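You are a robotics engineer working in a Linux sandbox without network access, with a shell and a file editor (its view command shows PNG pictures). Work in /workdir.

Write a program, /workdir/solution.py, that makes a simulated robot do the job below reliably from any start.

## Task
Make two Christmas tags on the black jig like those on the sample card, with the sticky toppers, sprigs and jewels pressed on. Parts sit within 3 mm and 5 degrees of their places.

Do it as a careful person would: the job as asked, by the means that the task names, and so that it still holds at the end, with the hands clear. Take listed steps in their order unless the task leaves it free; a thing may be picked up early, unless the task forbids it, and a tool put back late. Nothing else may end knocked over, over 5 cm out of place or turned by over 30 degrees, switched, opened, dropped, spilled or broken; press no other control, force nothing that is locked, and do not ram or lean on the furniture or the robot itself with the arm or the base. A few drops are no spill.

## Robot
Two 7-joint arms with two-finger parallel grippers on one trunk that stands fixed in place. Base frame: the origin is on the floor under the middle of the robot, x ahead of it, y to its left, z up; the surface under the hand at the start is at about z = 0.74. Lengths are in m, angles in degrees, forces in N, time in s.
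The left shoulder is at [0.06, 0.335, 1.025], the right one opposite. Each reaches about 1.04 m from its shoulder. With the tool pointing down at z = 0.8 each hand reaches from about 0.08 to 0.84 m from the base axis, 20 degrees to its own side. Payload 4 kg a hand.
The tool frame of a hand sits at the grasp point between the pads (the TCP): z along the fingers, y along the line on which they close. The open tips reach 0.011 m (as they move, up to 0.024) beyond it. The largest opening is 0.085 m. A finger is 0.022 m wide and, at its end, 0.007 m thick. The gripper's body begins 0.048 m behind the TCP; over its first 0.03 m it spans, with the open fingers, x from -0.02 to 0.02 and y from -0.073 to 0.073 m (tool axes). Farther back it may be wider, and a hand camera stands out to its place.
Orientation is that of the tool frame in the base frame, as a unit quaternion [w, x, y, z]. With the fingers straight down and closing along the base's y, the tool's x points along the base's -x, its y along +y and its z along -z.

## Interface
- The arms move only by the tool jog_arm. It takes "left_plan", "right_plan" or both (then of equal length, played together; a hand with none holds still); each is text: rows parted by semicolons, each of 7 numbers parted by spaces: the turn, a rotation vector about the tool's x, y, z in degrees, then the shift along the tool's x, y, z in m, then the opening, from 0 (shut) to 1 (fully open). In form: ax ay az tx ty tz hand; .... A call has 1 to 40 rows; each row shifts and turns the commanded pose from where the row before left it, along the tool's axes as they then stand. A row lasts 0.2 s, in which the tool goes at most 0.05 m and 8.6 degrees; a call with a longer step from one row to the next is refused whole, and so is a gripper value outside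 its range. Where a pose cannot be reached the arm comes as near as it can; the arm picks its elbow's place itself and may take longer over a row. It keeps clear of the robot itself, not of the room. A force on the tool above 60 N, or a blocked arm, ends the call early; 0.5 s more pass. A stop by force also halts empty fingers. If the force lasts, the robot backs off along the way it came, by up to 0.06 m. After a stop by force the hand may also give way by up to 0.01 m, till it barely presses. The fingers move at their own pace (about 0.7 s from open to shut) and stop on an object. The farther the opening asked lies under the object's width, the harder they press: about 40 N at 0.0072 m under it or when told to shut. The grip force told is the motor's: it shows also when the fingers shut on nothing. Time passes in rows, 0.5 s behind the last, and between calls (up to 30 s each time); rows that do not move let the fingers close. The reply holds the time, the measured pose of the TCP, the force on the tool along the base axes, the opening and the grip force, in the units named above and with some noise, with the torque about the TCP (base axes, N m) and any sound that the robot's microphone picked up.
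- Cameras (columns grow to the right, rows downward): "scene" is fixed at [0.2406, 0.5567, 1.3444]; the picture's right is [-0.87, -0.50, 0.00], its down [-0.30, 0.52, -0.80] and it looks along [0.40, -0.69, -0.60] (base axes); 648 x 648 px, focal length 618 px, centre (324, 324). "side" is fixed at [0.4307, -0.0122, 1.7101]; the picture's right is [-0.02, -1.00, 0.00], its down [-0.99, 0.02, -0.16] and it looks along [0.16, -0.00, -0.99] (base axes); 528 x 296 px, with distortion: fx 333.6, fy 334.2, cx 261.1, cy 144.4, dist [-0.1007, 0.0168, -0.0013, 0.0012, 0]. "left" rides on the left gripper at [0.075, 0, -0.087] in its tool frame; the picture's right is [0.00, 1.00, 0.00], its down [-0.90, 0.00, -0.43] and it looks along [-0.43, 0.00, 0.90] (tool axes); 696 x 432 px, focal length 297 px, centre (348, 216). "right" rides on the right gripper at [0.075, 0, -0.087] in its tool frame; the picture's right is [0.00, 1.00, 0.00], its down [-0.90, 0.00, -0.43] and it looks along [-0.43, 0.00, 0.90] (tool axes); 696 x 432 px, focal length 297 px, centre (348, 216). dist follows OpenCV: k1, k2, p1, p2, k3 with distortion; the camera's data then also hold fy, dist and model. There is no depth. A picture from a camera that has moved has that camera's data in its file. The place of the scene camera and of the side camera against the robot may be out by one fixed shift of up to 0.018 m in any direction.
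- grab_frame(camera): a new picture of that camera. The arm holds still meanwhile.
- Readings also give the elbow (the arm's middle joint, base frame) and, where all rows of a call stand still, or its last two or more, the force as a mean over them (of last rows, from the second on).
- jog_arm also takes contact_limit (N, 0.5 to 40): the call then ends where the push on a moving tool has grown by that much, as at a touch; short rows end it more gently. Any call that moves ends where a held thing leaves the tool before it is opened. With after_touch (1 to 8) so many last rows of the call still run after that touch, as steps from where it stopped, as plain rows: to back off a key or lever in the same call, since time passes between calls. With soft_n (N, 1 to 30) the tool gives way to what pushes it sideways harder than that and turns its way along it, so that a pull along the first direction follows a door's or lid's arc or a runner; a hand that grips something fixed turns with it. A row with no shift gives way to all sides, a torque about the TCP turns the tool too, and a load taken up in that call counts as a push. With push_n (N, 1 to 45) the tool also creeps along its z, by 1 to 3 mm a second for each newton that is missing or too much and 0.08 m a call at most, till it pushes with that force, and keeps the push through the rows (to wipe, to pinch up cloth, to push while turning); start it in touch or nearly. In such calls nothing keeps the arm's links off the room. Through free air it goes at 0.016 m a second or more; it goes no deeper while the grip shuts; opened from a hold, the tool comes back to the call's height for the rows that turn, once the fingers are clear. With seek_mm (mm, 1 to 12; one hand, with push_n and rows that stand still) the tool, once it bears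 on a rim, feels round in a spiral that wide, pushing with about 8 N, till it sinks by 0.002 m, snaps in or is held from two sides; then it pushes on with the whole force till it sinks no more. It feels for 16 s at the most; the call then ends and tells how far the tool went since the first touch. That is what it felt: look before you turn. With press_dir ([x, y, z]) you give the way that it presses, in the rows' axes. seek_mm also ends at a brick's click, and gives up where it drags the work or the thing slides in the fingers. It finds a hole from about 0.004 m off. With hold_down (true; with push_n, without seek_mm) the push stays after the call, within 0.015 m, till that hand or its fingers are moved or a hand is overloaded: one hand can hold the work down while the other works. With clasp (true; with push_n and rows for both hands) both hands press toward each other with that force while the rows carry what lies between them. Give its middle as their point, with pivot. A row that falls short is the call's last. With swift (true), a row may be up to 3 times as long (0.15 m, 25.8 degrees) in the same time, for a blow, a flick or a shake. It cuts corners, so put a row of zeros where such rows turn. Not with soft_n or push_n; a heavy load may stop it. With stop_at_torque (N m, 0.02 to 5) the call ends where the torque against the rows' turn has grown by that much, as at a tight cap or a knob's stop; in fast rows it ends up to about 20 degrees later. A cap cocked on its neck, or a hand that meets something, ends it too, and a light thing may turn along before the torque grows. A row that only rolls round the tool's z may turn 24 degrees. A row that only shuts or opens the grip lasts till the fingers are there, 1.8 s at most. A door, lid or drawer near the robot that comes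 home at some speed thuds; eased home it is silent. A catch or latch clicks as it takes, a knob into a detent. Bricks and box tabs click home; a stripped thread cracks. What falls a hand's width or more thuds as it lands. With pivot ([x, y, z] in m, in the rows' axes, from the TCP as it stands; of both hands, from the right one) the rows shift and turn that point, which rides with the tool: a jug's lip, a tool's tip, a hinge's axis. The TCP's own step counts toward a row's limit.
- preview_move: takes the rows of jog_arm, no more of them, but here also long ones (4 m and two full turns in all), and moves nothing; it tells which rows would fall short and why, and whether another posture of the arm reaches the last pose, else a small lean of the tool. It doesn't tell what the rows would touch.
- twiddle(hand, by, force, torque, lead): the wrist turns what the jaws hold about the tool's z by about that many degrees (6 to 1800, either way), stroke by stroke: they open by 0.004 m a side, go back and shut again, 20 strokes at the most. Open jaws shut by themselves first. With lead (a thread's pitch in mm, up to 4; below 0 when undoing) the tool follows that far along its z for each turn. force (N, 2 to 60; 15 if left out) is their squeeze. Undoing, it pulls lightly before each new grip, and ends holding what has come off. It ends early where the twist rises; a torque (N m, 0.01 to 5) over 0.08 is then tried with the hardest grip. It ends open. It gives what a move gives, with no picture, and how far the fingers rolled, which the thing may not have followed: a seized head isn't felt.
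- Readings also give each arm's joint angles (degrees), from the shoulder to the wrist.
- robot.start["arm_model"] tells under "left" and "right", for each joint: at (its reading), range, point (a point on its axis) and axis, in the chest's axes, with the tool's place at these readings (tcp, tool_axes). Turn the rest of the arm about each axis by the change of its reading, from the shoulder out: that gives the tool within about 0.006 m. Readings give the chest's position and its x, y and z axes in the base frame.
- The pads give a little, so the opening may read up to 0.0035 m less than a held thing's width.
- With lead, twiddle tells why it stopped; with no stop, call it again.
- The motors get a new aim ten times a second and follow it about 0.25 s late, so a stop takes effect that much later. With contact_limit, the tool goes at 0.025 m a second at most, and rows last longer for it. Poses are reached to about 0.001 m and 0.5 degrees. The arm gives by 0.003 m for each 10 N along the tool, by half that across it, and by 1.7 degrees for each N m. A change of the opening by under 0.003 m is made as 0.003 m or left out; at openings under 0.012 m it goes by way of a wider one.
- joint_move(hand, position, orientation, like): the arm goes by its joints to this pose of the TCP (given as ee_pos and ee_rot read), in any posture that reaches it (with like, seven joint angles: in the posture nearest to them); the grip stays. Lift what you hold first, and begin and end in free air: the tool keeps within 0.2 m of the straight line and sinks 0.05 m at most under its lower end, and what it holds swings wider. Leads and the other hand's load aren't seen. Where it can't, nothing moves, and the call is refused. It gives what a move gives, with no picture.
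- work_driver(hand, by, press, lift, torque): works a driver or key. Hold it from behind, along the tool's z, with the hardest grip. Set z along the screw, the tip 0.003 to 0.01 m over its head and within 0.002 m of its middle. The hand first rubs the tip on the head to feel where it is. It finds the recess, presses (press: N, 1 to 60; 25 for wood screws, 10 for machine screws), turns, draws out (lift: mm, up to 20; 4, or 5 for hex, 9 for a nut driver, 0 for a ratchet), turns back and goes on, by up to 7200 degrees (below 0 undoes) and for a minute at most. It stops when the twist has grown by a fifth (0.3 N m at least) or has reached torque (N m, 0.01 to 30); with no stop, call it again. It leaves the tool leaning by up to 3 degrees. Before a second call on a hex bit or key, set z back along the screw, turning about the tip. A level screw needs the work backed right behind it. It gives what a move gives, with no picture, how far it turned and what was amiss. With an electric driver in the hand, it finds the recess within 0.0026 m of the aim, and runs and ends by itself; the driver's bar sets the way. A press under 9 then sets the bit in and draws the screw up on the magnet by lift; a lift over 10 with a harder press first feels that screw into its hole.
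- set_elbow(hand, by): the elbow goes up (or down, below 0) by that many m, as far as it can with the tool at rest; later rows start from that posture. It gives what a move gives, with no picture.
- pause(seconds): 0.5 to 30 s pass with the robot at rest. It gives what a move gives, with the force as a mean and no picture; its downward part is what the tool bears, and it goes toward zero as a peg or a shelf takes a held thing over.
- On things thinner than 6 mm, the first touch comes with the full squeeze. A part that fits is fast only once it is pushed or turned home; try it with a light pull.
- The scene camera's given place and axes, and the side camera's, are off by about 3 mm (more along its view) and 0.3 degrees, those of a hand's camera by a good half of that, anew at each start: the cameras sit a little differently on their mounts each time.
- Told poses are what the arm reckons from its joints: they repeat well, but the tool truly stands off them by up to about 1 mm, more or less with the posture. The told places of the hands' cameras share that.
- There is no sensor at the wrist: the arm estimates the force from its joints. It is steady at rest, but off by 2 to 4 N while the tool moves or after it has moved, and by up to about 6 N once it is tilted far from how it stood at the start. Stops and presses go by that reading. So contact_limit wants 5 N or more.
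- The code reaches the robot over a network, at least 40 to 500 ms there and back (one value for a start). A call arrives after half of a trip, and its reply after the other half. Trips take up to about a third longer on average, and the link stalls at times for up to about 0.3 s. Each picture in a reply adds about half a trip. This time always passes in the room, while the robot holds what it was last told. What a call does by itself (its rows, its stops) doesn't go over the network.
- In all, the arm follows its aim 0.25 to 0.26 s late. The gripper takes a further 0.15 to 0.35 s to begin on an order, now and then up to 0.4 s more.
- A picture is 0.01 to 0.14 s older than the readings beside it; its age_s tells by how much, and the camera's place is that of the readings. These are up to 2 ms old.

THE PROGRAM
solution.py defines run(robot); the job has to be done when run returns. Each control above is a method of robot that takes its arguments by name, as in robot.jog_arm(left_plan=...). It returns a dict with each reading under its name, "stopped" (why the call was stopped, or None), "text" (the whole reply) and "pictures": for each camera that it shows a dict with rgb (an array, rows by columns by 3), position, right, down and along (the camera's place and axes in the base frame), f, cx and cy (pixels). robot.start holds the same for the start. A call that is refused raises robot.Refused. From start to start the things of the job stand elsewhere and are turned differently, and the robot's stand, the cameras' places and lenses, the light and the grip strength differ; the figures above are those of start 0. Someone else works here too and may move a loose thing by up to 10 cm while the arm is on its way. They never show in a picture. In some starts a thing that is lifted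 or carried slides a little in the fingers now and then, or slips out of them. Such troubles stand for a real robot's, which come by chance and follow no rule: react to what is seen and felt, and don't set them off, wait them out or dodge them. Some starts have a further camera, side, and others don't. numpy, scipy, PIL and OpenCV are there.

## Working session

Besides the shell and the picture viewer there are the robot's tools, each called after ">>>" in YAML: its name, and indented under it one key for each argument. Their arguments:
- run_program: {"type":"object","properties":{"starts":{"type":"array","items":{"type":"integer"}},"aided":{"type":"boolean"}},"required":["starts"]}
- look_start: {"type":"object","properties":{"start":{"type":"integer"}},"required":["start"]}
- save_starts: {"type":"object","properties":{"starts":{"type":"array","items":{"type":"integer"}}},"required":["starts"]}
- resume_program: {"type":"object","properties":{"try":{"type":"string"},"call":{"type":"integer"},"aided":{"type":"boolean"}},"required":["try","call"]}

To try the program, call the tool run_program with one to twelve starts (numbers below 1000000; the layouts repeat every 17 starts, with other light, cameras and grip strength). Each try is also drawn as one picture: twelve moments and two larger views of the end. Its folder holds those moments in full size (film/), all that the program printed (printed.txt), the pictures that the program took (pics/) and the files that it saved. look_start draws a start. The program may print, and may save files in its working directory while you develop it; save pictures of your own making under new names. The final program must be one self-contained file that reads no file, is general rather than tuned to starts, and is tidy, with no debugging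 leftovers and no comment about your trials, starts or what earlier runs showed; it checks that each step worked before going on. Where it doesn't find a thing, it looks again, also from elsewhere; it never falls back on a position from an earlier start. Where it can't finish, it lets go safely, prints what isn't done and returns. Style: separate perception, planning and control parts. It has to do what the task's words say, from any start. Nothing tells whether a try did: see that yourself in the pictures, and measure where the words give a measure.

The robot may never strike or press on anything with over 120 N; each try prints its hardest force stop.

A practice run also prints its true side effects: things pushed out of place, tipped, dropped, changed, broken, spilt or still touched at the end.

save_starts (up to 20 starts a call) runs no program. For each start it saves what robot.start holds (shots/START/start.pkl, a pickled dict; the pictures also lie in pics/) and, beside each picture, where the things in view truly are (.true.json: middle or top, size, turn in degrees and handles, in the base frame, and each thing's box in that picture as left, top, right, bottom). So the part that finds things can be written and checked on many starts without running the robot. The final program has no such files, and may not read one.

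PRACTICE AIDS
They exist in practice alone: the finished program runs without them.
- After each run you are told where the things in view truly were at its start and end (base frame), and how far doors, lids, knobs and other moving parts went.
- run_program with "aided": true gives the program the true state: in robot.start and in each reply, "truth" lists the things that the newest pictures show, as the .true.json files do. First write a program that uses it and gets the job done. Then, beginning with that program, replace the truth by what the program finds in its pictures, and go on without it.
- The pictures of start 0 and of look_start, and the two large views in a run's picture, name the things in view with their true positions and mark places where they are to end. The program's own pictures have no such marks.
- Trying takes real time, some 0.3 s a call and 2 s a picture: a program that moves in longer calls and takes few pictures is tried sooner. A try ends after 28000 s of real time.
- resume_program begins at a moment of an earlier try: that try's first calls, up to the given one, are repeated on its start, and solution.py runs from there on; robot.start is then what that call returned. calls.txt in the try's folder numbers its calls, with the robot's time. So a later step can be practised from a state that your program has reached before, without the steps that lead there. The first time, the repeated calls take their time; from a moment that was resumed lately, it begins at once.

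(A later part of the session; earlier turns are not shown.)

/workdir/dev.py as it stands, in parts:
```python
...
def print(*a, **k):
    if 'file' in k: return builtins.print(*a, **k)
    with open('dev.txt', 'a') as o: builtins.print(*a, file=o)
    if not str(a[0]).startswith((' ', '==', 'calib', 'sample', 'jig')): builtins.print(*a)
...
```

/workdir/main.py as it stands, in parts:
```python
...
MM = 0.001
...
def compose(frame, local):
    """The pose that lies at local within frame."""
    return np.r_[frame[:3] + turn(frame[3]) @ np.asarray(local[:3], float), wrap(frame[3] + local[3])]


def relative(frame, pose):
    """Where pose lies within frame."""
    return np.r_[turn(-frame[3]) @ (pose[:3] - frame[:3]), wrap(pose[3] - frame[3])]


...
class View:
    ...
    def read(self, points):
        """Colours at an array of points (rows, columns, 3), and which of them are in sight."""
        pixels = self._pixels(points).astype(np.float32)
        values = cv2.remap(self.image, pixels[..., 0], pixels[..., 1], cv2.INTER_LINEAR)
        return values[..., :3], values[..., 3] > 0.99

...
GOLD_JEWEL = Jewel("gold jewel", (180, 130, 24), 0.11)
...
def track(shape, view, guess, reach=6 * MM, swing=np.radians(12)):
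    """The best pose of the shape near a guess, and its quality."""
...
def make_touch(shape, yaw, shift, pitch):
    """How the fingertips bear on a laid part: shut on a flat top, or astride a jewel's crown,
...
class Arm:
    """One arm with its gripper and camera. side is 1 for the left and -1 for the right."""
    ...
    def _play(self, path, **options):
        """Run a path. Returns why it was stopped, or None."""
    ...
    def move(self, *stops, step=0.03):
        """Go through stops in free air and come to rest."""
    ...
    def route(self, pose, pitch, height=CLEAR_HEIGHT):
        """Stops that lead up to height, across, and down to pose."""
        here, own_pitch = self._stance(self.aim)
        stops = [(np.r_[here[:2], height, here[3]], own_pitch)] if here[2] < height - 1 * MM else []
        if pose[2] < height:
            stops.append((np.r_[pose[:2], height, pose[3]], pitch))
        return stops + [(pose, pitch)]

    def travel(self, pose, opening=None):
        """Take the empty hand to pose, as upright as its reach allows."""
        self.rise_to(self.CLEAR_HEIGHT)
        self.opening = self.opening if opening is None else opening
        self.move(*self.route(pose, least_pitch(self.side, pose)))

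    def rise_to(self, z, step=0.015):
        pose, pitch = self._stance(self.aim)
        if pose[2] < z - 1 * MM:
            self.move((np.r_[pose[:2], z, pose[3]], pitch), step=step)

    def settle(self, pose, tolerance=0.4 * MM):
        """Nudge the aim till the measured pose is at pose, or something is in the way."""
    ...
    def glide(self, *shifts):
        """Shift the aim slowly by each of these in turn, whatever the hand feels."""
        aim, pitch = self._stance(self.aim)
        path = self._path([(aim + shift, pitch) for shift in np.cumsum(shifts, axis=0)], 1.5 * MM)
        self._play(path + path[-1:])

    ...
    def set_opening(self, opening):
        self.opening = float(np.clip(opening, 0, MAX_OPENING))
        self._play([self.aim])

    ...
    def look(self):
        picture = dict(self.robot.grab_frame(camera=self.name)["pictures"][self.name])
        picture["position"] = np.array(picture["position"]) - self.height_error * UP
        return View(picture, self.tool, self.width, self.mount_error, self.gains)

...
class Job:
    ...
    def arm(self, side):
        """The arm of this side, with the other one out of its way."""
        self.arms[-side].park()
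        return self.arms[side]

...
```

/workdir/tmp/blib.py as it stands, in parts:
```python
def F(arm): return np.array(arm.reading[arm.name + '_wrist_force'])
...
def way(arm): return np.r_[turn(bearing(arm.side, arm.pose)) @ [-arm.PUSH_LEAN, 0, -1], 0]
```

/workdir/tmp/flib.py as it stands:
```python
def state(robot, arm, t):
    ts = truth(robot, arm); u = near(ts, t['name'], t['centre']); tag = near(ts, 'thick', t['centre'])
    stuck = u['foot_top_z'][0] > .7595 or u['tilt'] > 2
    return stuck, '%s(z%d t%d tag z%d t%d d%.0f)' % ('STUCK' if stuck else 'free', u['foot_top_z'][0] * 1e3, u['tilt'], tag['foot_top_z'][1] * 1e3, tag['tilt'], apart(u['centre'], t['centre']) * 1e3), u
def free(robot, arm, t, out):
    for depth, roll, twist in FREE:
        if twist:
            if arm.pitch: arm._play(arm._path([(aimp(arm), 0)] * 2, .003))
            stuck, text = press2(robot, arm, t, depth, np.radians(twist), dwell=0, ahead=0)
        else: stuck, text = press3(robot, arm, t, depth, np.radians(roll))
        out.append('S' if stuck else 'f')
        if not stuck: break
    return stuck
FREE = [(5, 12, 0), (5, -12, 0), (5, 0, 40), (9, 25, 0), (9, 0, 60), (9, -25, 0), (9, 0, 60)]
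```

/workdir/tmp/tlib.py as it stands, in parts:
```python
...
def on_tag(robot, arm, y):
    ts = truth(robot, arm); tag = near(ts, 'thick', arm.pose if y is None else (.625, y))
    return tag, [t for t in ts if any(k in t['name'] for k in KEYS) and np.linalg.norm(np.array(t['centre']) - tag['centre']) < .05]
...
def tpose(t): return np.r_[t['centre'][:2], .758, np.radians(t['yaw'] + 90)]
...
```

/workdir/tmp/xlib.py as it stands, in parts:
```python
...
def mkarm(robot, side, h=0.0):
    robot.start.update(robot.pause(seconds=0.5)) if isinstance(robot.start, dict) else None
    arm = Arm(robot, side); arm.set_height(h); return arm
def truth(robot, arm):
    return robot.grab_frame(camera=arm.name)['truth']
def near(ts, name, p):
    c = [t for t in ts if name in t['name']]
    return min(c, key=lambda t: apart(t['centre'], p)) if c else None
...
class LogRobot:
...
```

```bash
cd /workdir && ls runs | tail -12; for s in 13 8 7 5; do echo "== $s"; grep -n "press F" runs/041_start$s/dev.txt | head -12; done; grep -n calib runs/041_start5/dev.txt
```

```text
039_start8
039_start9
040_start3
041_start13
041_start5
041_start7
041_start8
042_start5
043_start5
044_start5
045_start5
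046_start5
== 13
152:   press F [-0.3 -1.2  5.8] calls 2 dz 0.4 (644.3 -49.8 787.9 119.9) pitch -0 w 4.3 call 353
156:   press F [-2.1  1.3  9.5] calls 1 dz 0.8 (644.8 -51.0 788.3 120.3) pitch -0 w 9.4 call 362
158:   press F [-0.2  0.1  7.7] calls 1 dz 0.9 (644.9 -50.7 788.4 119.7) pitch -0 w 9.4 call 369
161:   press F [ 0.8 -0.5  9.4] calls 1 dz 0.9 (644.8 -50.5 788.4 119.9) pitch -0 w 9.4 call 379
163:   press F [-1.6  0.3  9.6] calls 1 dz 1.0 (644.4 -50.6 788.5 119.9) pitch -0 w 9.4 call 385
165:   press F [-1.3  1.7  8. ] calls 1 dz 1.0 (645.5 -50.7 788.5 119.6) pitch -0 w 9.4 call 394
167:   press F [-0.1  1.   9. ] calls 1 dz 0.8 (645.2 -50.0 788.3 120.1) pitch -0 w 9.4 call 402
169:   press F [-0.4  1.1 10.5] calls 1 dz 1.0 (644.4 -50.7 788.5 120.0) pitch -0 w 9.4 call 412
171:   press F [-0.9  1.2 10.2] calls 1 dz 0.9 (644.7 -50.4 788.4 120.0) pitch -0 w 9.4 call 421
218:   press F [-0.7 -0.9  6.1] calls 1 dz -0.5 (706.9 -102.4 787.0 15.1) pitch -0 w 8.6 call 564
225:   press F [0.  0.6 6.6] calls 1 dz -0.7 (643.3 -134.7 786.8 14.4) pitch -0 w 8.2 call 577
232:   press F [ 1.3 -0.3  7.7] calls 2 dz -1.1 (633.9 -110.8 786.4 14.8) pitch -0 w 9.4 call 591
== 8
152:   press F [1.1 2.4 5.5] calls 1 dz 0.5 (594.4 -52.5 788.0 119.7) pitch -0 w 10.4 call 330
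159:   press F [0.8 0.1 7. ] calls 1 dz -0.5 (622.3 -31.3 786.9 -0.1) pitch -0 w 0.0 call 346
166:   press F [0.1 0.4 6. ] calls 1 dz -0.2 (656.1 -25.0 786.8 98.2) pitch -0 w 0.0 call 361
173:   press F [-1.5  0.7  7. ] calls 1 dz -0.2 (585.0 -22.6 786.8 91.5) pitch -0 w 0.0 call 374
180:   press F [-0.3  3.2  9.5] calls 2 dz 0.2 (656.4 -102.7 787.7 -15.3) pitch -0 w 0.0 call 390
187:   press F [-1.7 -1.6  7.2] calls 2 dz -2.1 (583.2 -111.9 785.4 14.9) pitch -0 w 10.4 call 407
194:   press F [ 2.  -1.5  6. ] calls 1 dz -1.7 (592.8 -135.2 785.8 14.9) pitch -0 w 10.0 call 422
201:   press F [-1.1 -1.1  7.6] calls 1 dz -0.8 (618.4 -117.0 786.6 -1.1) pitch -0 w 0.0 call 437
== 7
131:   press F [-1.2  0.8  6.8] calls 1 dz -0.7 (544.1 -3.1 786.8 119.5) pitch -0 w 8.6 call 301
138:   press F [ 0.3 -0.6  7.2] calls 1 dz -0.6 (570.1 17.6 786.8 -0.0) pitch -0 w 0.0 call 315
145:   press F [ 0.4 -0.2  8.1] calls 2 dz -0.3 (603.6 21.2 786.7 97.9) pitch -0 w 0.0 call 329
152:   press F [0.5 0.  8. ] calls 1 dz -0.5 (533.6 26.4 786.5 90.1) pitch -0 w 0.0 call 342
159:   press F [-0.5 -2.5  7.7] calls 2 dz -2.4 (543.0 -85.4 785.1 14.9) pitch -0 w 10.9 call 358
166:   press F [-2.2 -1.2  7. ] calls 1 dz -2.0 (605.4 -53.3 785.5 15.1) pitch -0 w 10.1 call 371
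173:   press F [1.6 1.1 5.9] calls 1 dz -1.4 (533.4 -62.0 786.1 29.4) pitch -0 w 9.7 call 384
180:   press F [-2.9 -0.9  9.7] calls 1 dz -0.6 (570.1 -68.5 786.8 -0.6) pitch -0 w 0.0 call 400
== 5
61:   press F [-0.1  1.5  9.5] calls 1 dz -0.4 (484.3 77.6 786.6 60.3) pitch -0 w 0.0 call 157
140:   press F [1.4 0.6 6.3] calls 2 dz -2.0 (494.9 49.1 785.5 -29.8) pitch -0 w 10.5 call 321
147:   press F [ 0.5 -0.3  7.7] calls 1 dz -0.6 (520.8 69.2 786.8 0.1) pitch -0 w 0.0 call 334
154:   press F [-2.3  0.3  9.1] calls 1 dz -0.2 (554.8 76.0 786.8 97.5) pitch -0 w 0.0 call 350
164:   press F [-0.8 -0.9  7.7] calls 1 dz -0.4 (483.5 76.3 786.6 90.2) pitch -0 w 0.0 call 370
171:   press F [-1.  -1.1  6. ] calls 1 dz -1.7 (495.9 -35.7 785.8 29.7) pitch -0 w 9.7 call 384
178:   press F [ 1.3 -0.3  5.7] calls 1 dz -1.4 (556.8 -3.0 786.1 29.5) pitch -0 w 9.2 call 400
185:   press F [0.8 0.1 7.7] calls 1 dz -1.3 (484.9 -12.1 786.2 29.8) pitch -0 w 9.7 call 413
194:   press F [ 0.2 -0.7  6.2] calls 1 dz -0.7 (519.5 -18.2 786.7 -2.2) pitch -0 w 0.0 call 429
7:calib right h 0.1 mount [-1.1  1.6  2.3] gains [1.03 1.   0.97] jig (524.9 25.3 740.0 -0.0) t 41.2
13:calib left h 0.4 mount [ 2.5 -0.3  2.9] gains [1.06 0.99 0.95] jig (524.9 25.9 740.0 0.0) t 81.1
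```

```bash
cd /workdir && awk '$1>=347 && $1<=358' runs/041_start13/log.txt | cut -c1-200; echo; awk '$1>=384 && $1<=394' runs/041_start8/log.txt | cut -c1-200;  echo; awk '$1>=402 && $1<=410' runs/041_start8/log.txt | cut -c1-200; echo; awk '$1>=353 && $1<=361' runs/041_start7/log.txt | cut -c1-200; echo;  awk '$1>=316 && $1<=324' runs/041_start5/log.txt | cut -c1-200
```

```text
348 564.2 left 9 - [17.3, 2.2, 2.5] [0.6445, -0.0498, 0.8218] F [-1.0, 0.8, 0.0] w 0.0097 0.1 
350 566.0 left 5 - [-0.4, -0.2, 31.0] [0.6446, -0.0494, 0.7907] F [0.6, 1.2, 0.0] w 0.0097 0.1 
351 567.0 left 2 G [0.8, -0.2, 1.9] [0.6448, -0.0498, 0.7884] F [0.8, 1.1, 2.2] w 0.0097 0.2 
352 569.5 left 7 - [-1.3, 0.6, 6.6] [0.6443, -0.0498, 0.7872] F [0.7, -0.3, 7.2] w 0.0043 4.1 
353 570.8 left 3 - [-0.4, 0.2, 1.4] [0.6443, -0.0498, 0.7872] F [0.5, -0.1, 8.0] w 0.0043 4.7 
355 572.9 left 9 - [1.6, -0.8, -11.0] [0.645, -0.0502, 0.7906] F [-1.2, 0.3, 1.1] w 0.0094 0.0 stopped in row 8 (left hand): the held thing left the tool; the commanded pose is now the 
357 574.7 left 5 - [0.4, -0.1, -31.2] [0.6449, -0.05, 0.8218] F [-1.3, 1.0, 0.1] w 0.0094 0.1 

384 592.0 left 2 - [1.6, -1.6, -2.6] [0.4197, 0.3799, 1.0001] F [1.2, 2.7, -0.2] w 0.0852 0.1 
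385 595.7 right 15 - [-74.7, 353.3, 177.5] [0.6553, -0.1019, 0.8215] F [-1.3, -1.8, 0.9] w 0.0096 0.0 
387 597.5 right 5 - [0.2, -0.1, 31.0] [0.6551, -0.1018, 0.7906] F [-0.1, -0.3, -0.5] w 0.0096 0.1 
388 598.5 right 2 G [-1.3, -1.2, 1.3] [0.6562, -0.1036, 0.7897] F [-0.1, -0.9, -0.1] w 0.0096 0.1 
389 600.5 right 7 - [1.1, -0.9, 7.4] [0.6556, -0.1032, 0.7851] F [1.6, 1.4, 2.9] w 0.01 0.7 
390 602.4 right 4 - [0.6, -0.5, 2.9] [0.6564, -0.1027, 0.7875] F [-0.4, 2.3, 9.4] w 0.0 12.0 
392 605.2 right 10 - [-1.8, 1.3, -12.4] [0.6559, -0.1035, 0.7921] F [-1.0, 1.2, -1.2] w 0.008 0.0 
394 606.9 right 5 - [1.1, 1.2, -30.2] [0.6548, -0.1014, 0.8212] F [0.5, -0.7, -0.8] w 0.008 0.1 

402 614.4 right 5 - [-0.2, -0.3, 31.0] [0.5838, -0.1125, 0.7913] F [1.6, 0.7, 1.3] w 0.0092 0.1 
403 615.4 right 2 G [0.3, 1.0, 2.0] [0.5831, -0.112, 0.7887] F [0.3, 1.0, -1.2] w 0.0092 0.0 
404 616.2 right 1 G [-0.1, 0.2, -0.4] [0.5832, -0.1109, 0.7898] F [-0.1, -0.2, -1.8] w 0.0092 0.1 
405 617.0 right 1 G [0.1, -0.5, 0.3] [0.5831, -0.1121, 0.7891] F [1.1, 1.3, 1.1] w 0.0092 0.0 
406 619.0 right 7 - [1.4, -0.2, 6.8] [0.5833, -0.1118, 0.7856] F [0.1, -0.3, 3.8] w 0.0096 1.2 
407 620.6 right 5 - [0.9, -0.1, 3.1] [0.5832, -0.1119, 0.7852] F [-0.6, -0.3, 8.3] w 0.0104 1.7 
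409 623.3 right 10 - [-2.3, 0.3, -12.6] [0.5838, -0.1113, 0.792] F [-0.6, 0.4, -3.0] w 0.0092 0.1 

354 577.1 right 5 - [0.0, 0.3, 31.0] [0.5435, -0.0848, 0.7914] F [-2.8, -0.2, -0.8] w 0.0097 0.1 
355 578.2 right 2 G [0.3, -0.4, 2.1] [0.5441, -0.0855, 0.7893] F [-1.5, 0.2, 0.5] w 0.0097 0.1 
356 579.0 right 1 G [0.5, 0.3, -0.0] [0.5429, -0.0851, 0.7895] F [-1.5, 0.3, -0.7] w 0.0097 0.0 
357 581.0 right 7 - [1.4, -0.3, 7.2] [0.543, -0.0854, 0.7853] F [-1.0, -1.7, 3.9] w 0.0105 1.1 
358 582.5 right 4 - [0.5, -0.1, 1.7] [0.543, -0.0854, 0.7849] F [-2.0, -2.2, 7.0] w 0.0109 1.4 
360 585.4 right 10 - [-1.8, 0.4, -11.3] [0.5436, -0.0852, 0.7914] F [-0.4, 2.3, -0.5] w 0.0097 0.1 

317 548.6 left 5 - [-0.1, 0.5, 31.0] [0.4952, 0.0496, 0.7916] F [-0.1, -0.5, 2.0] w 0.0092 0.1 
318 549.6 left 1 G [-0.5, -0.1, 1.7] [0.4953, 0.0491, 0.7892] F [0.4, -0.8, 1.4] w 0.0092 0.0 
319 550.6 left 1 G [-0.1, 0.2, -0.5] [0.4955, 0.0491, 0.7897] F [0.4, -0.8, 1.4] w 0.0092 0.0 
320 552.7 left 7 - [1.4, 0.1, 6.8] [0.495, 0.0492, 0.7861] F [1.0, -0.6, 6.0] w 0.0105 0.9 
321 554.3 left 4 - [0.5, 0.0, 1.7] [0.4949, 0.0491, 0.7859] F [1.8, -0.2, 7.7] w 0.0105 1.7 
323 557.4 left 10 - [-1.9, -0.1, -11.3] [0.4958, 0.0491, 0.7933] F [0.3, 1.4, 1.0] w 0.0084 0.0 
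```

```bash
cd /workdir && ls runs/040_start3; cut -c1-330 runs/040_start3/printed.txt | head -30; ls -t tmp/x*.py | head -12
```

```text
calls.txt
film
film.png
log.txt
pics
printed.txt
solution.py
0.01 6/-1.5/10.5 6/-1.6/10.5 d1; 7/-1.5/10.5 6/-1.3/9.9 d1; 5/-1.3/10.5 6/-1.7/10.9 d1
0.0075 7/-0.9/7.1 8/-0.8/7.1 d0; 5/-1.1/7.5 7/-0.9/7.1 d0; 6/-0.8/7.1 7/-0.7/7.5 d1
0.01 7/-1.3/10.5 8/-1.4/10.5 d0; 8/-1.3/10.5 7/-1.7/10.5 d1; 6/-1.5/10.5 6/-1.7/10.9 d1
0.0075 7/-0.9/7.1 6/-0.8/7.1 d1; 6/-0.8/7.5 6/-0.9/7.5 d1; 7/-1.1/8.2 6/-1.1/8.2 d1
0.01 7/-1.6/10.5 6/-1.4/10.5 d0; 7/-1.8/10.9 8/-1.9/10.9 d1; 7/-1.7/10.9 6/-1.6/10.9 d0
0.0075 7/-0.8/7.5 7/-1.0/7.1 d0; 7/-1.2/7.5 8/-1.1/7.5 d1; 7/-0.8/8.2 6/-1.0/8.2 d0
presses {0.01: 45, 0.0075: 45}
KEPT 4 of 4 lost ['gold jo@5']
0.01 6/-1.8/10.9 6/-1.5/10.9 d1
0.0075 7/-1.3/8.5 6/-1.3/8.2 d0
0.01 5/-1.6/10.5 10/0.3/9.9 d1
0.0075 9/-1.3/8.2 10/-0.8/8.2 d1
0.01 7/-1.9/10.9 8/-1.7/10.9 d1
0.0075 6/-0.9/7.5 7/-1.0/7.5 d0
presses {0.01: 60, 0.0075: 60}
KEPT 3 of 4 lost ['berry@40']
tmp/x28.py
tmp/x27.py
tmp/x26.py
tmp/x25.py
tmp/x24.py
tmp/x23.py
tmp/x22.py
tmp/x21.py
tmp/x20.py
tmp/x19.py
tmp/x18.py
tmp/x17.py
```

```bash
cd /workdir && cat > tmp/x29.py <<'EOF'
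import collections
H = (0.0001, 0.0004)
def run(robot):
    robot = LogRobot(robot); arm = mkarm(robot, -1, H[0]); count = collections.Counter()
    arm.mount_error, arm.gains = MM * np.array([-1.1, 1.6, 2.3]), np.array([1.03, 1, .97])
    arm.travel(np.array([.54, -.017, .86, 0])); tag, parts = on_tag(robot, arm, None)
    jewels = [tpose(t) for t in parts if 'jewel' in t['name']]; log = open('detail.txt', 'a')
    for r in range(40):
        asked = (10, 8.5, 10.5, 9)[r % 4] * MM; force = (7, 5)[r // 4 % 2]
        for k, pose in enumerate(jewels):
            globals()['CROWN_OPENING'] = asked
            touch = make_touch(GOLD_JEWEL, -pose[3] + np.radians((30, 15, 0)[r // 8 % 3]), 0, 0)
            over = compose(pose, touch.pose) + [0, 0, .025, 0]
            arm.set_opening((.02, .085, .015)[(k + r // 4) % 3]); arm.opening = asked
            arm.move(*arm.route(over, 0, over[2]))
            p, q = track(GOLD_JEWEL, arm.look(), pose); p[3] = pose[3]; jewels[k] = p
            tcp = compose(p, touch.pose); free = arm.width
            arm.move((tcp + [0, 0, 4 * MM, 0], 0), step=.01); arm.settle(tcp + [0, 0, 2 * MM, 0], .5 * MM)
            f0 = F(arm); w = way(arm) * force * arm.GIVE; off = relative(tcp, arm.pose)[1]
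            arm.glide([0, 0, tcp[2] - arm.pose[2], 0], w); f1 = F(arm) - f0; w1 = arm.width; g1 = arm.reading['right_grip_force']
            arm.glide(w * .15); f2 = F(arm) - f0; w2 = arm.width; g2 = arm.reading['right_grip_force']; dz = arm.pose[2] - tcp[2]
            arm.glide(-w * 1.15, [0, 0, .005, 0]); stop = arm.reading['stopped']
            u = near(truth(robot, arm), 'gold jewel', p); stuck = u['foot_top_z'][0] > .7595 or u['tilt'] > 2
            trig = max(g1, g2) > 3 or w2 < free - 1.5 * MM
            print('asked %.1f F%d free %.1f off %.1f | F %.1f w %.1f g %.1f | F %.1f w %.1f g %.1f dz %.1f' % (asked * 1e3, force, free * 1e3, off * 1e3, f1[2], w1 * 1e3, g1, f2[2], w2 * 1e3, g2, dz * 1e3), 'TRIG' * bool(trig), 'STUCK' * bool(stuck), 'LEFT' * bool(stop), file=log, flush=True)
            count[asked, 'trig' * bool(trig), 'stuck' * bool(stuck)] += 1
            if stuck: print('stuck at', r, k, sorted(count.items())); return
            arm.rise_to(over[2])
    print(sorted(count.items()))
EOF
cat main.py tmp/xlib.py tmp/blib.py tmp/tlib.py tmp/flib.py tmp/qlib.py tmp/x29.py > solution.py; ls runs/046_start5; head -3 runs/046_start5/calls.txt | cut -c1-200
```

```text
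calls.txt
detail.txt
film
film.png
log.txt
pics
printed.txt
solution.py
1 1.8 s joint_move
2 4.4 s joint_move
3 8.0 s jog_arm
```

>>> resume_program:
  try: "041_start5"
  call: 438
  aided: true

```text
start 5: the program ran to its end; ended at 734 s after 14 calls; force stops 0; side effects: joy stone a is still touched; joy stone a does not stay where it was left; picture: runs/047_start5/film.png
truly, at the start (base frame, m): thick rainbow tag middle [0.59, 0.241, 0.763], turned -84.0 degrees; white joy topper middle [0.444, 0.192, 0.765], turned -84.0 degrees; fir sprig middle [0.632, 0.173, 0.765], turned -84.0 degrees; berry sprig middle [0.577, 0.166, 0.765], turned -84.0 degrees; silver jewel middle [0.523, 0.16, 0.765], turned -84.0 degrees; thick burgundy tag middle [0.613, -0.202, 0.763], turned -85.0 degrees; gold joy topper middle [0.461, -0.182, 0.765], turned -85.0 degrees; gold jewel middle [0.641, -0.126, 0.765], turned -85.0 degrees; gold jewel middle [0.586, -0.131, 0.765], turned -85.0 degrees; gold jewel middle [0.532, -0.136, 0.765], turned -85.0 degrees; letter s block middle [0.495, -0.29, 0.752], turned -85.0 degrees; burgundy trimmings board middle [0.545, -0.175, 0.751], turned -85.0 degrees; letter x block middle [0.575, -0.29, 0.752], turned -93.0 degrees; letter r block middle [0.495, -0.355, 0.752], turned -88.0 degrees; red wedge middle [0.575, -0.355, 0.75], turned -90.0 degrees; letter e block middle [0.655, -0.29, 0.752], turned -95.0 degrees
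truly, at the end (base frame, m): thick rainbow tag middle [0.524, 0.069, 0.757], turned -90.0 degrees; white joy topper middle [0.521, 0.069, 0.761], turned -90.0 degrees; fir sprig middle [0.555, 0.072, 0.761], turned -82.0 degrees; berry sprig middle [0.484, 0.077, 0.761], turned -90.0 degrees; silver jewel middle [0.493, 0.05, 0.761], turned 55.0 degrees; thick burgundy tag middle [0.524, -0.018, 0.757], turned -90.0 degrees; gold joy topper middle [0.52, -0.018, 0.76], turned -91.0 degrees; gold jewel middle [0.484, -0.012, 0.768], turned -90.0 degrees; gold jewel middle [0.496, -0.036, 0.761], turned -88.0 degrees; burgundy trimmings board middle [0.545, -0.174, 0.751], turned -85.0 degrees; sample card middle [0.685, 0.025, 0.745], turned -90.0 degrees; rainbow trimmings board middle [0.528, 0.201, 0.751], turned -84.0 degrees; red album page middle [0.509, 0.38, 0.757], turned -90.0 degrees; letter s block middle [0.495, -0.29, 0.752], turned -85.0 degrees; gold album cover middle [0.595, 0.38, 0.757], turned -90.0 degrees; page rest middle [0.595, 0.38, 0.748], turned -90.0 degrees
stuck at 0 0 [((0.01, 'trig', 'stuck'), 1)]
```

```bash
cd /workdir && cat runs/047_start5/detail.txt; cut -c1-220 runs/047_start5/log.txt; tail -15 runs/047_start5/calls.txt | cut -c1-150
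```

```text
asked 10.0 F7 free 10.5 off 0.1 | F 5.6 w 11.9 g 17.8 | F 7.3 w 11.9 g 17.6 dz -2.6 TRIG STUCK 
2 718.3 right 15 [] [20.9, 374.2, 140.0] [0.5387, -0.017, 0.8585] F [-1.7, 0.8, -1.8] w 0.0853 0.1  []
4 720.4 right 1 [] [0.0, 0.0, 0.0] [0.5388, -0.0175, 0.8589] F [-1.5, 0.6, -2.8] w 0.0205 0.0  []
5 722.2 right 5 [] [52.4, 15.5, 48.1] [0.4837, -0.0128, 0.811] F [1.7, -0.1, -2.3] w 0.0105 0.0  []
7 724.2 right 4 [] [0.3, 0.4, 21.0] [0.4827, -0.0123, 0.79] F [-0.3, 0.1, 0.1] w 0.0105 0.2  []
8 725.3 right 2 ['contact_limit'] [-1.9, -0.5, 1.0] [0.4853, -0.0127, 0.7889] F [-0.2, 0.2, -1.0] w 0.0105 0.0  []
9 726.3 right 1 ['contact_limit'] [0.1, 0.8, -0.1] [0.4852, -0.0114, 0.7894] F [-0.6, 0.3, -1.4] w 0.0105 0.1  []
10 727.2 right 1 ['contact_limit'] [0.5, -0.0, 0.3] [0.4842, -0.0119, 0.7893] F [-0.7, -0.1, -2.7] w 0.0105 0.1  []
11 729.8 right 7 [] [1.4, -0.2, 7.3] [0.4844, -0.012, 0.7845] F [-0.2, 0.4, 2.9] w 0.0119 17.8  []
12 731.0 right 2 [] [0.2, -0.0, 0.8] [0.4843, -0.012, 0.7844] F [0.6, 0.6, 4.6] w 0.0119 17.6  []
13 733.7 right 10 [] [-1.6, 0.2, -10.8] [0.4844, -0.0122, 0.7912] F [-0.1, 0.8, -1.3] w 0.0119 17.8  []
438 713.3 s jog_arm
439 714.5 s pause
440 718.3 s jog_arm
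441 718.6 s grab_frame
442 720.4 s jog_arm
443 722.2 s jog_arm
444 722.5 s grab_frame
445 724.2 s jog_arm
446 725.3 s jog_arm
447 726.3 s jog_arm
448 727.2 s jog_arm
449 729.8 s jog_arm
450 731.0 s jog_arm
451 733.7 s jog_arm
452 734.0 s grab_frame
```

```bash
cd /workdir && for r in 042 043 044 045 046; do echo "== $r"; grep -h -i "cling\|stuck" runs/${r}_start5/detail.txt runs/${r}_start5/printed.txt 2>/dev/null | cut -c1-200 | head -8; done; tail -20 runs/046_start5/detail.txt
```

```text
== 042
== 043
== 044
== 045
CLING 8 0 [np.float64(11.7), np.float64(0.7), np.float64(-0.2)] 0.0
CLING 10 2 [np.float64(3.6), np.float64(-0.6), np.float64(-1.8)] 0.0081
== 046
CLING 3 2 [9.1, 1.2, -0.3] 0.0081
CLING 9 3 [7.3, -1.3, -1.0] 0.0073
[(('A', 'jewel', 'CLING'), 2), (('A', 'jewel', 'was False', 'nogrip'), 2), (('A', 'jewel', 'was False', True), 3), (('A', 'jewel', 'was None', False), 1), (('A', 'jewel', 'was None', True), 2), (('A',
5 C 1 False True True [15.2, -0.1, 0.3] 0.0073
5 C 2 False False False [11.1, -0.5, 0.4] 0.0076
5 C 3 False True True [12.1, -0.9, -1.7] 0.0081
6 A 0 False True True [7.1, -0.3, -1.5] 0.0
6 A 1 False True True [7.9, -0.2, -0.8] 0.0073
6 A 2 False False False [6.9, 0.0, 0.3] 0.0076
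6 A 3 False True True [8.4, 1.4, -0.4] 0.0081
7 B 0 True True True [3.9, -0.9, -1.7] 0.0
7 B 1 True True True [6.8, 2.1, 1.6] 0.0073
7 B 2 False False False [3.6, 0.5, 0.5] 0.0076
7 B 3 True True True [3.5, -2.2, -2.3] 0.0081
8 C 0 True True True [12.2, -0.8, -0.3] 0.0
8 C 1 True True True [12.5, -1.6, -1.3] 0.0073
8 C 2 False False False [12.9, 0.3, 1.2] 0.0076
8 C 3 True True True [11.7, -0.6, -1.0] 0.0081
9 A 0 True True True [9.4, 1.4, 0.6] 0.0
9 A 1 True True True [9.4, 1.2, -0.1] 0.0073
9 A 2 False False False [7.0, -1.5, -2.4] 0.0081
CLING 9 3 [7.3, -1.3, -1.0] 0.0073
10 B 0 False True True [5.4, -1.4, -1.5] 0.0
```

```bash
cd /workdir && for r in 045 046; do echo "== $r"; awk '{for(i=1;i<=NF;i++) if($i=="w"){w=$(i+1); g=$(i+2)}; if (w>0.001 && w<0.0115) print $1, w, g}' runs/${r}_start5/log.txt | awk '$3>1.5 || $2<0.0065' | head -20; grep -n "left the tool" runs/${r}_start5/log.txt | cut -c1-170 | head; done; ls -la runs/046_start5/pics | tail -5; grep -n "" runs/046_start5/log.txt | tail -1 | cut -c1-100
```

```text
== 045
49 0.0111 15.1
50 0.0043 0.1
205 0.0105 15.8
311 0.0035 8.0
312 0.0032 7.6
480 0.0089 18.5
693 0.0105 15.7
892 0.0035 1.4
41:50 791.2 right 3 [] [0.0, 0.0, -4.0] [0.4834, -0.0112, 0.7886] F [0.5, 0.9, 0.3] w 0.0043 0.1 stopped in row 3 (right hand): the held thing left the tool; the commande
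171:206 991.6 right 3 [] [0.0, 0.0, -4.0] [0.4836, -0.012, 0.788] F [-0.1, 2.0, 0.1] w 0.0008 0.2 stopped in row 3 (right hand): the held thing left the tool; the command
260:313 1133.6 right 2 [] [-0.1, 0.0, -3.6] [0.5535, -0.0007, 0.7885] F [-0.6, 1.5, 0.1] w 0.0076 0.1 stopped in row 2 (right hand): the held thing left the tool; the com
345:416 1260.8 right 2 [] [-0.5, 0.5, 3.0] [0.4931, -0.0361, 0.7883] F [-1.0, 2.8, -0.5] w 0.0076 0.0 stopped in row 1 (right hand): the held thing left the tool; the com
401:482 1349.4 right 2 [] [0.1, -0.0, -1.4] [0.5533, -0.0018, 0.7885] F [-0.3, 1.7, 0.9] w 0.0076 0.0 stopped in row 1 (right hand): the held thing left the tool; the com
528:636 1549.2 right 1 [] [0.0, 0.0, 0.0] [0.5533, -0.0056, 0.7874] F [-1.3, 0.4, 0.3] w 0.0081 0.1 stopped in row 1 (right hand): the held thing left the tool; the comma
576:694 1627.4 right 3 [] [0.0, 0.0, -4.0] [0.4796, -0.0115, 0.7885] F [-1.3, -1.1, -1.2] w 0.0008 0.0 stopped in row 3 (right hand): the held thing left the tool; the co
592:713 1653.7 right 1 [] [0.0, 0.0, 0.0] [0.5525, -0.0047, 0.7882] F [0.0, 1.3, -1.5] w 0.0067 0.0 stopped in row 1 (right hand): the held thing left the tool; the comma
741:894 1887.4 right 2 [] [0.3, -0.5, 3.5] [0.4944, -0.0343, 0.7878] F [0.7, -0.1, -0.6] w 0.0081 0.1 stopped in row 1 (right hand): the held thing left the tool; the com
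== 046
210 0.0111 15.0
476 0.0092 18.0
477 0.0092 18.1
491 0.0092 17.5
556 0.0108 8.8
557 0.0105 18.6
640 0.01 18.6
641 0.0097 18.3
723 0.0067 12.9
724 0.0057 10.7
725 0.0032 7.4
814 0.0076 7.5
815 0.0076 6.9
816 0.0067 5.8
817 0.0049 2.2
176:211 995.8 right 3 [] [0.0, 0.0, -4.0] [0.3402, -0.0378, 0.7716] F [0.2, 0.8, -1.8] w 0.0065 0.1 stopped in row 3 (right hand): the held thing left the tool; the comma
405:492 1365.1 right 6 [] [-1.2, 1.9, -8.0] [0.3393, -0.0425, 0.7726] F [0.7, 0.5, -0.8] w 0.0081 0.1 stopped in row 5 (right hand): the held thing left the tool; the com
459:558 1451.0 right 3 [] [0.2, -1.0, -4.9] [0.4025, -0.0308, 0.7724] F [-2.8, 1.5, 0.8] w 0.0081 0.1 stopped in row 3 (right hand): the held thing left the tool; the com
530:642 1556.5 right 2 [] [0.0, 0.0, -3.8] [0.3986, -0.0378, 0.7725] F [-1.2, 1.7, -0.3] w 0.0081 0.1 stopped in row 2 (right hand): the held thing left the tool; the com
678:818 1787.7 right 2 [] [-0.8, 0.1, -2.9] [0.3941, -0.0424, 0.7733] F [-1.8, 1.8, -1.9] w 0.0065 0.1 stopped in row 2 (right hand): the held thing left the tool; the co
706:854 1834.3 right 7 [] [0.0, 0.0, -2.7] [0.3672, -0.0456, 0.7712] F [0.8, 0.2, -1.4] w 0.0348 0.1 stopped in row 3 (right hand): the held thing left the tool; the comm
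-rw-r--r-- 1 agent agent 424024 Jan  1  1970 986_right.png
-rw-r--r-- 1 agent agent    199 Jan  1  1970 993_right.json
-rw-r--r-- 1 agent agent 392686 Jan  1  1970 993_right.png
-rw-r--r-- 1 agent agent    200 Jan  1  1970 999_right.json
-rw-r--r-- 1 agent agent 393636 Jan  1  1970 999_right.png
712:861 1843.7 right 3 [] [0.0, 0.0, -11.0] [0.3705, -0.0488, 0.7728] F [-0.5, -1.1, -1.5] w 0.0429 
```

```bash
cd /workdir && ./py - <<'EOF'
s=open('tmp/x29.py').read()
s=s.replace("asked = (10, 8.5, 10.5, 9)[r % 4] * MM; force = (7, 5)[r // 4 % 2]","asked = (9, 9.5, 10, 8.5)[r % 4] * MM; force = (7, 5)[r // 4 % 2]")
s=s.replace("arm.set_opening((.02, .085, .015)[(k + r // 4) % 3]); arm.opening = asked","arm.set_opening(0); arm.opening = asked")
s=s.replace("            arm.glide(-w * 1.15, [0, 0, .005, 0]); stop","            if w2 > .011 and g2 > 5: arm.set_opening(.015)\n            arm.glide(-w * 1.15, [0, 0, .005, 0]); stop")
s=s.replace("range(40)","range(32)")
open('tmp/x30.py','w').write(s)
EOF
cat main.py tmp/xlib.py tmp/blib.py tmp/tlib.py tmp/flib.py tmp/qlib.py tmp/x30.py > solution.py
```

```text
(no output)
```

>>> resume_program:
  try: "041_start5"
  call: 438
  aided: true

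```text
start 5: the program ran to its end; ended at 908 s after 149 calls; force stops 0; side effects: joy stone a is still touched; picture: runs/048_start5/film.png
truly, at the start (base frame, m): thick rainbow tag middle [0.59, 0.241, 0.763], turned -84.0 degrees; white joy topper middle [0.444, 0.192, 0.765], turned -84.0 degrees; fir sprig middle [0.632, 0.173, 0.765], turned -84.0 degrees; berry sprig middle [0.577, 0.166, 0.765], turned -84.0 degrees; silver jewel middle [0.523, 0.16, 0.765], turned -84.0 degrees; thick burgundy tag middle [0.613, -0.202, 0.763], turned -85.0 degrees; gold joy topper middle [0.461, -0.182, 0.765], turned -85.0 degrees; gold jewel middle [0.641, -0.126, 0.765], turned -85.0 degrees; gold jewel middle [0.586, -0.131, 0.765], turned -85.0 degrees; gold jewel middle [0.532, -0.136, 0.765], turned -85.0 degrees; letter s block middle [0.495, -0.29, 0.752], turned -85.0 degrees; burgundy trimmings board middle [0.545, -0.175, 0.751], turned -85.0 degrees; letter x block middle [0.575, -0.29, 0.752], turned -93.0 degrees; letter r block middle [0.495, -0.355, 0.752], turned -88.0 degrees; red wedge middle [0.575, -0.355, 0.75], turned -90.0 degrees; letter e block middle [0.655, -0.29, 0.752], turned -95.0 degrees
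truly, at the end (base frame, m): thick rainbow tag middle [0.524, 0.069, 0.757], turned -90.0 degrees; white joy topper middle [0.521, 0.069, 0.761], turned -90.0 degrees; fir sprig middle [0.555, 0.072, 0.761], turned -82.0 degrees; berry sprig middle [0.484, 0.077, 0.761], turned -90.0 degrees; silver jewel middle [0.493, 0.05, 0.761], turned 55.0 degrees; thick burgundy tag middle [0.524, -0.018, 0.757], turned -91.0 degrees; gold joy topper middle [0.52, -0.018, 0.76], turned -91.0 degrees; gold jewel middle [0.482, -0.007, 0.761], turned -87.0 degrees; gold jewel middle [0.495, -0.035, 0.761], turned -89.0 degrees; burgundy trimmings board middle [0.545, -0.174, 0.751], turned -85.0 degrees; sample card middle [0.685, 0.025, 0.745], turned -90.0 degrees; rainbow trimmings board middle [0.528, 0.201, 0.751], turned -84.0 degrees; red album page middle [0.509, 0.38, 0.757], turned -90.0 degrees; letter s block middle [0.495, -0.29, 0.752], turned -85.0 degrees; gold album cover middle [0.595, 0.38, 0.757], turned -90.0 degrees; page rest middle [0.595, 0.38, 0.748], turned -90.0 degrees
stuck at 4 0 [((0.0085, '', ''), 3), ((0.009000000000000001, '', ''), 1), ((0.009000000000000001, 'trig', ''), 2), ((0.009000000000000001, 'trig', 'stuck'), 1), ((0.0095, 'trig', ''), 3), ((0.01, '', ''), 3)]
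```

```bash
cd /workdir && sort -k2,2n -k3,3 runs/048_start5/detail.txt | cut -c7-120
```

```text
8.5 F7 free 8.1 off -0.1 | F 6.5 w 8.9 g 0.9 | F 7.4 w 9.2 g 1.5 dz -1.5   
8.5 F7 free 8.1 off -0.5 | F 6.2 w 8.9 g 1.4 | F 7.9 w 9.2 g 1.6 dz -1.5   
8.5 F7 free 8.1 off 0.1 | F 7.5 w 8.1 g 0.1 | F 9.4 w 8.1 g 0.4 dz -0.7   
9.0 F5 free 10.0 off -0.5 | F 7.5 w 2.7 g 4.7 | F 7.5 w 2.7 g 3.7 dz 0.2 TRIG STUCK LEFT
9.0 F7 free 10.0 off -0.1 | F 7.6 w 10.8 g 0.1 | F 8.0 w 10.8 g 0.1 dz -0.6   
9.0 F7 free 10.0 off 0.3 | F 7.0 w 3.5 g 4.8 | F 8.7 w 3.5 g 5.1 dz 0.1 TRIG  LEFT
9.0 F7 free 10.0 off 0.4 | F 9.0 w 4.3 g 5.9 | F 11.3 w 4.1 g 5.9 dz -0.0 TRIG  LEFT
9.5 F7 free 10.0 off -0.1 | F 4.2 w 10.8 g 1.0 | F 7.7 w 10.5 g 14.4 dz -2.0 TRIG  LEFT
9.5 F7 free 10.0 off -0.8 | F 5.3 w 10.8 g 1.0 | F 7.3 w 9.7 g 13.0 dz -1.5 TRIG  LEFT
9.5 F7 free 10.0 off 0.1 | F 5.9 w 9.2 g 12.6 | F 8.0 w 9.2 g 12.4 dz -1.2 TRIG  LEFT
10.0 F7 free 10.0 off -0.2 | F 3.8 w 10.8 g 1.1 | F 5.3 w 10.8 g 0.6 dz -1.8   
10.0 F7 free 10.0 off -0.3 | F 6.7 w 10.8 g 0.8 | F 8.5 w 11.1 g 1.8 dz -1.8   
10.0 F7 free 10.0 off 0.0 | F 5.8 w 10.8 g 1.2 | F 5.9 w 11.1 g 0.7 dz -1.6   
```

```bash
cd /workdir && cat > tmp/x31.py <<'EOF'
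def run(robot):
    for side in (1, -1):
        arm = Arm(robot, side)
        for start in (0, 4, 14, 30):
            out = []
            for asked in (7.5, 8, 8.3, 8.6, 8.9, 9.2, 9.6, 10, 10.4, 10.8, 11.2):
                arm.set_opening(start * MM); arm.set_opening(asked * MM); w = arm.width
                arm._play([arm.aim] * 3)
                out.append('%.1f>%.1f' % (asked, arm.width * 1e3) + ('(%.1f)' % (w * 1e3) if abs(w - arm.width) > .0001 else ''))
            print(arm.name[0], start, ' '.join(out))
EOF
cat main.py tmp/x31.py > solution.py
```

```text
(no output)
```

>>> run_program:
  starts: [5,8]
  aided: true

```text
start 5: the program ran to its end; ended at 363 s after 264 calls; force stops 0; side effects: none; picture: runs/049_start5/film.png
truly, at the start (base frame, m): thick rainbow tag middle [0.59, 0.241, 0.763], turned -84.0 degrees; white joy topper middle [0.444, 0.192, 0.765], turned -84.0 degrees; fir sprig middle [0.632, 0.173, 0.765], turned -84.0 degrees; berry sprig middle [0.577, 0.166, 0.765], turned -84.0 degrees; silver jewel middle [0.523, 0.16, 0.765], turned -84.0 degrees; thick burgundy tag middle [0.613, -0.202, 0.763], turned -85.0 degrees; gold joy topper middle [0.461, -0.182, 0.765], turned -85.0 degrees; gold jewel middle [0.641, -0.126, 0.765], turned -85.0 degrees; gold jewel middle [0.586, -0.131, 0.765], turned -85.0 degrees; gold jewel middle [0.532, -0.136, 0.765], turned -85.0 degrees; letter s block middle [0.495, -0.29, 0.752], turned -85.0 degrees; burgundy trimmings board middle [0.545, -0.175, 0.751], turned -85.0 degrees; letter x block middle [0.575, -0.29, 0.752], turned -93.0 degrees; letter r block middle [0.495, -0.355, 0.752], turned -88.0 degrees; red wedge middle [0.575, -0.355, 0.75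], turned -90.0 degrees; letter e block middle [0.655, -0.29, 0.752], turned -95.0 degrees
truly, at the end (base frame, m): thick rainbow tag middle [0.59, 0.241, 0.763], turned -84.0 degrees; white joy topper middle [0.444, 0.192, 0.765], turned -84.0 degrees; fir sprig middle [0.632, 0.173, 0.765], turned -84.0 degrees; berry sprig middle [0.577, 0.166, 0.765], turned -84.0 degrees; silver jewel middle [0.523, 0.16, 0.765], turned -84.0 degrees; thick burgundy tag middle [0.613, -0.202, 0.763], turned -85.0 degrees; gold joy topper middle [0.461, -0.182, 0.765], turned -85.0 degrees; gold jewel middle [0.641, -0.126, 0.765], turned -85.0 degrees; gold jewel middle [0.586, -0.131, 0.765], turned -85.0 degrees; gold jewel middle [0.532, -0.136, 0.765], turned -85.0 degrees; letter s block middle [0.495, -0.29, 0.752], turned -85.0 degrees; burgundy trimmings board middle [0.545, -0.175, 0.751], turned -85.0 degrees; letter x block middle [0.575, -0.29, 0.752], turned -93.0 degrees; letter r block middle [0.495, -0.355, 0.752], turned -88.0 degrees; red wedge middle [0.575, -0.355, 0.75], turned -90.0 degrees; letter e block middle [0.655, -0.29, 0.752], turned -95.0 degrees
l 0 7.5>8.1 8.0>8.1 8.3>8.1 8.6>10.0 8.9>10.0 9.2>10.0 9.6>10.0 10.0>10.0 10.4>10.0 10.8>10.8 11.2>10.8
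l 4 7.5>8.1 8.0>7.6 8.3>8.4 8.6>8.1 8.9>9.2 9.2>9.2 9.6>10.5 10.0>9.2 10.4>10.5 10.8>11.1 11.2>11.1
l 14 7.5>8.4 8.0>8.9 8.3>7.6 8.6>8.9 8.9>8.1 9.2>10.0 9.6>10.0 10.0>10.0 10.4>10.0 10.8>11.1 11.2>11.1
l 30 7.5>8.1 8.0>8.4 8.3>8.9 8.6>9.7 8.9>9.2 9.2>8.4 9.6>8.9 10.0>9.7 10.4>10.8 10.8>10.8 11.2>11.6
r 0 7.5>8.1 8.0>8.1 8.3>8.1 8.6>10.0 8.9>10.0 9.2>10.0 9.6>10.0 10.0>10.0 10.4>10.0 10.8>10.8 11.2>10.8
r 4 7.5>8.1 8.0>7.6 8.3>7.6 8.6>8.9 8.9>8.9 9.2>9.7 9.6>10.0 10.0>10.5 10.4>10.8 10.8>10.8 11.2>11.1
r 14 7.5>6.7 8.0>7.6 8.3>7.6 8.6>8.9 8.9>8.1 9.2>10.0 9.6>10.0 10.0>10.0 10.4>10.0 10.8>10.8 11.2>10.8
r 30 7.5>8.1 8.0>8.4 8.3>8.9 8.6>9.7 8.9>9.2 9.2>8.4 9.6>8.9 10.0>9.7 10.4>10.5 10.8>10.5 11.2>11.6

start 8: the program ran to its end; ended at 325 s after 264 calls; force stops 0; side effects: none; picture: runs/049_start8/film.png
truly, at the start (base frame, m): thick rainbow tag middle [0.713, 0.131, 0.763], turned -93.0 degrees; white joy topper middle [0.562, 0.105, 0.765], turned -93.0 degrees; fir sprig middle [0.745, 0.058, 0.765], turned -93.0 degrees; berry sprig middle [0.69, 0.059, 0.765], turned -93.0 degrees; silver jewel middle [0.635, 0.062, 0.765], turned -93.0 degrees; thick burgundy tag middle [0.653, -0.301, 0.763], turned -95.0 degrees; gold joy topper middle [0.507, -0.254, 0.765], turned -95.0 degrees; gold jewel middle [0.695, -0.232, 0.765], turned -95.0 degrees; gold jewel middle [0.64, -0.227, 0.765], turned -95.0 degrees; gold jewel middle [0.586, -0.221, 0.765], turned -95.0 degrees; red album page middle [0.609, 0.28, 0.757], turned -90.0 degrees; rainbow trimmings board middle [0.647, 0.101, 0.751], turned -93.0 degrees; gold album cover middle [0.695, 0.28, 0.757], turned -90.0 degrees; page rest middle [0.695, 0.28, 0.748], turned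 -90.0 degrees; burgundy trimmings board middle [0.592, -0.262, 0.751], turned -95.0 degrees; letter s block middle [0.595, -0.39, 0.752], turned -85.0 degrees
truly, at the end (base frame, m): thick rainbow tag middle [0.713, 0.131, 0.763], turned -93.0 degrees; white joy topper middle [0.562, 0.105, 0.765], turned -93.0 degrees; fir sprig middle [0.745, 0.058, 0.765], turned -93.0 degrees; berry sprig middle [0.69, 0.059, 0.765], turned -93.0 degrees; silver jewel middle [0.635, 0.062, 0.765], turned -93.0 degrees; thick burgundy tag middle [0.653, -0.301, 0.763], turned -95.0 degrees; gold joy topper middle [0.507, -0.254, 0.765], turned -95.0 degrees; gold jewel middle [0.695, -0.232, 0.765], turned -95.0 degrees; gold jewel middle [0.64, -0.227, 0.765], turned -95.0 degrees; gold jewel middle [0.586, -0.221, 0.765], turned -95.0 degrees; red album page middle [0.609, 0.28, 0.757], turned -90.0 degrees; rainbow trimmings board middle [0.647, 0.101, 0.751], turned -93.0 degrees; gold album cover middle [0.695, 0.28, 0.757], turned -90.0 degrees; page rest middle [0.695, 0.28, 0.748], turned -90.0 degrees; burgundy trimmings board middle [0.592, -0.262, 0.751], turned -95.0 degrees; letter s block middle [0.595, -0.39, 0.752], turned -85.0 degrees
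l 0 7.5>8.0 8.0>8.0 8.3>8.0 8.6>10.0 8.9>10.0 9.2>10.0 9.6>10.0 10.0>10.0 10.4>10.0 10.8>10.8 11.2>10.8
l 4 7.5>8.0 8.0>8.4 8.3>7.6 8.6>8.8 8.9>9.6 9.2>9.2 9.6>9.2 10.0>10.0 10.4>9.6 10.8>10.4 11.2>11.2
l 14 7.5>6.4 8.0>7.2 8.3>8.4 8.6>8.4 8.9>9.2 9.2>10.0 9.6>10.0 10.0>10.0 10.4>10.0 10.8>11.2 11.2>11.2
l 30 7.5>8.0 8.0>8.4 8.3>8.8 8.6>9.2 8.9>8.8 9.2>9.6 9.6>9.6 10.0>9.2 10.4>10.4 10.8>10.4 11.2>11.2
r 0 7.5>8.0 8.0>8.0 8.3>8.0 8.6>10.0 8.9>10.0 9.2>10.0 9.6>10.0 10.0>10.0 10.4>10.0 10.8>10.8 11.2>10.8
r 4 7.5>8.0 8.0>8.0 8.3>8.0 8.6>8.4 8.9>9.2 9.2>9.6 9.6>9.2 10.0>10.0 10.4>10.0 10.8>10.4 11.2>10.8
r 14 7.5>7.6 8.0>7.2 8.3>8.4 8.6>8.8 8.9>9.2 9.2>8.8 9.6>9.6 10.0>9.2 10.4>10.0 10.8>11.2 11.2>11.2
r 30 7.5>6.4 8.0>6.8 8.3>8.0 8.6>8.0 8.9>8.4 9.2>8.4 9.6>9.2 10.0>10.0 10.4>10.0 10.8>11.2 11.2>11.2
```

```bash
cd /workdir && sed -e 's/asked = (9, 9.5, 10, 8.5)\[r % 4\] \* MM; force = (7, 5)\[r \/\/ 4 % 2\]/asked = (10.4, 8.3)[r % 2] * MM; force = (7, 5)[r \/\/ 2 % 2]/' -e 's/r \/\/ 8 % 3/r \/\/ 4 % 3/' -e 's/range(32)/range(36)/' tmp/x30.py > tmp/x32.py && grep -n "asked =" tmp/x32.py && cat main.py tmp/xlib.py tmp/blib.py tmp/tlib.py tmp/flib.py tmp/qlib.py tmp/x32.py > solution.py
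```

```text
9:        asked = (10.4, 8.3)[r % 2] * MM; force = (7, 5)[r // 2 % 2]
```

>>> resume_program:
  try: "041_start5"
  call: 438
  aided: true

```text
start 5: the program ran to its end; ended at 767 s after 40 calls; force stops 0; side effects: joy stone c is still touched; picture: runs/050_start5/film.png
truly, at the start (base frame, m): thick rainbow tag middle [0.59, 0.241, 0.763], turned -84.0 degrees; white joy topper middle [0.444, 0.192, 0.765], turned -84.0 degrees; fir sprig middle [0.632, 0.173, 0.765], turned -84.0 degrees; berry sprig middle [0.577, 0.166, 0.765], turned -84.0 degrees; silver jewel middle [0.523, 0.16, 0.765], turned -84.0 degrees; thick burgundy tag middle [0.613, -0.202, 0.763], turned -85.0 degrees; gold joy topper middle [0.461, -0.182, 0.765], turned -85.0 degrees; gold jewel middle [0.641, -0.126, 0.765], turned -85.0 degrees; gold jewel middle [0.586, -0.131, 0.765], turned -85.0 degrees; gold jewel middle [0.532, -0.136, 0.765], turned -85.0 degrees; letter s block middle [0.495, -0.29, 0.752], turned -85.0 degrees; burgundy trimmings board middle [0.545, -0.175, 0.751], turned -85.0 degrees; letter x block middle [0.575, -0.29, 0.752], turned -93.0 degrees; letter r block middle [0.495, -0.355, 0.752], turned -88.0 degrees; red wedge middle [0.575, -0.355, 0.75], turned -90.0 degrees; letter e block middle [0.655, -0.29, 0.752], turned -95.0 degrees
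truly, at the end (base frame, m): thick rainbow tag middle [0.524, 0.069, 0.757], turned -90.0 degrees; white joy topper middle [0.521, 0.069, 0.761], turned -90.0 degrees; fir sprig middle [0.555, 0.072, 0.761], turned -82.0 degrees; berry sprig middle [0.484, 0.077, 0.761], turned -90.0 degrees; silver jewel middle [0.493, 0.05, 0.761], turned 55.0 degrees; thick burgundy tag middle [0.524, -0.018, 0.757], turned -90.0 degrees; gold joy topper middle [0.52, -0.019, 0.76], turned -91.0 degrees; gold jewel middle [0.485, -0.012, 0.761], turned -90.0 degrees; gold jewel middle [0.555, -0.004, 0.761], turned -89.0 degrees; gold jewel middle [0.495, -0.036, 0.768], turned -89.0 degrees; burgundy trimmings board middle [0.545, -0.174, 0.751], turned -85.0 degrees; sample card middle [0.685, 0.025, 0.745], turned -90.0 degrees; rainbow trimmings board middle [0.528, 0.201, 0.751], turned -84.0 degrees; letter s block middle [0.495, -0.29, 0.752], turned -85.0 degrees; red album page middle [0.509, 0.38, 0.757], turned -90.0 degrees; gold album cover middle [0.595, 0.38, 0.757], turned -90.0 degrees
stuck at 0 2 [((0.010400000000000001, '', ''), 2), ((0.010400000000000001, '', 'stuck'), 1)]
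```

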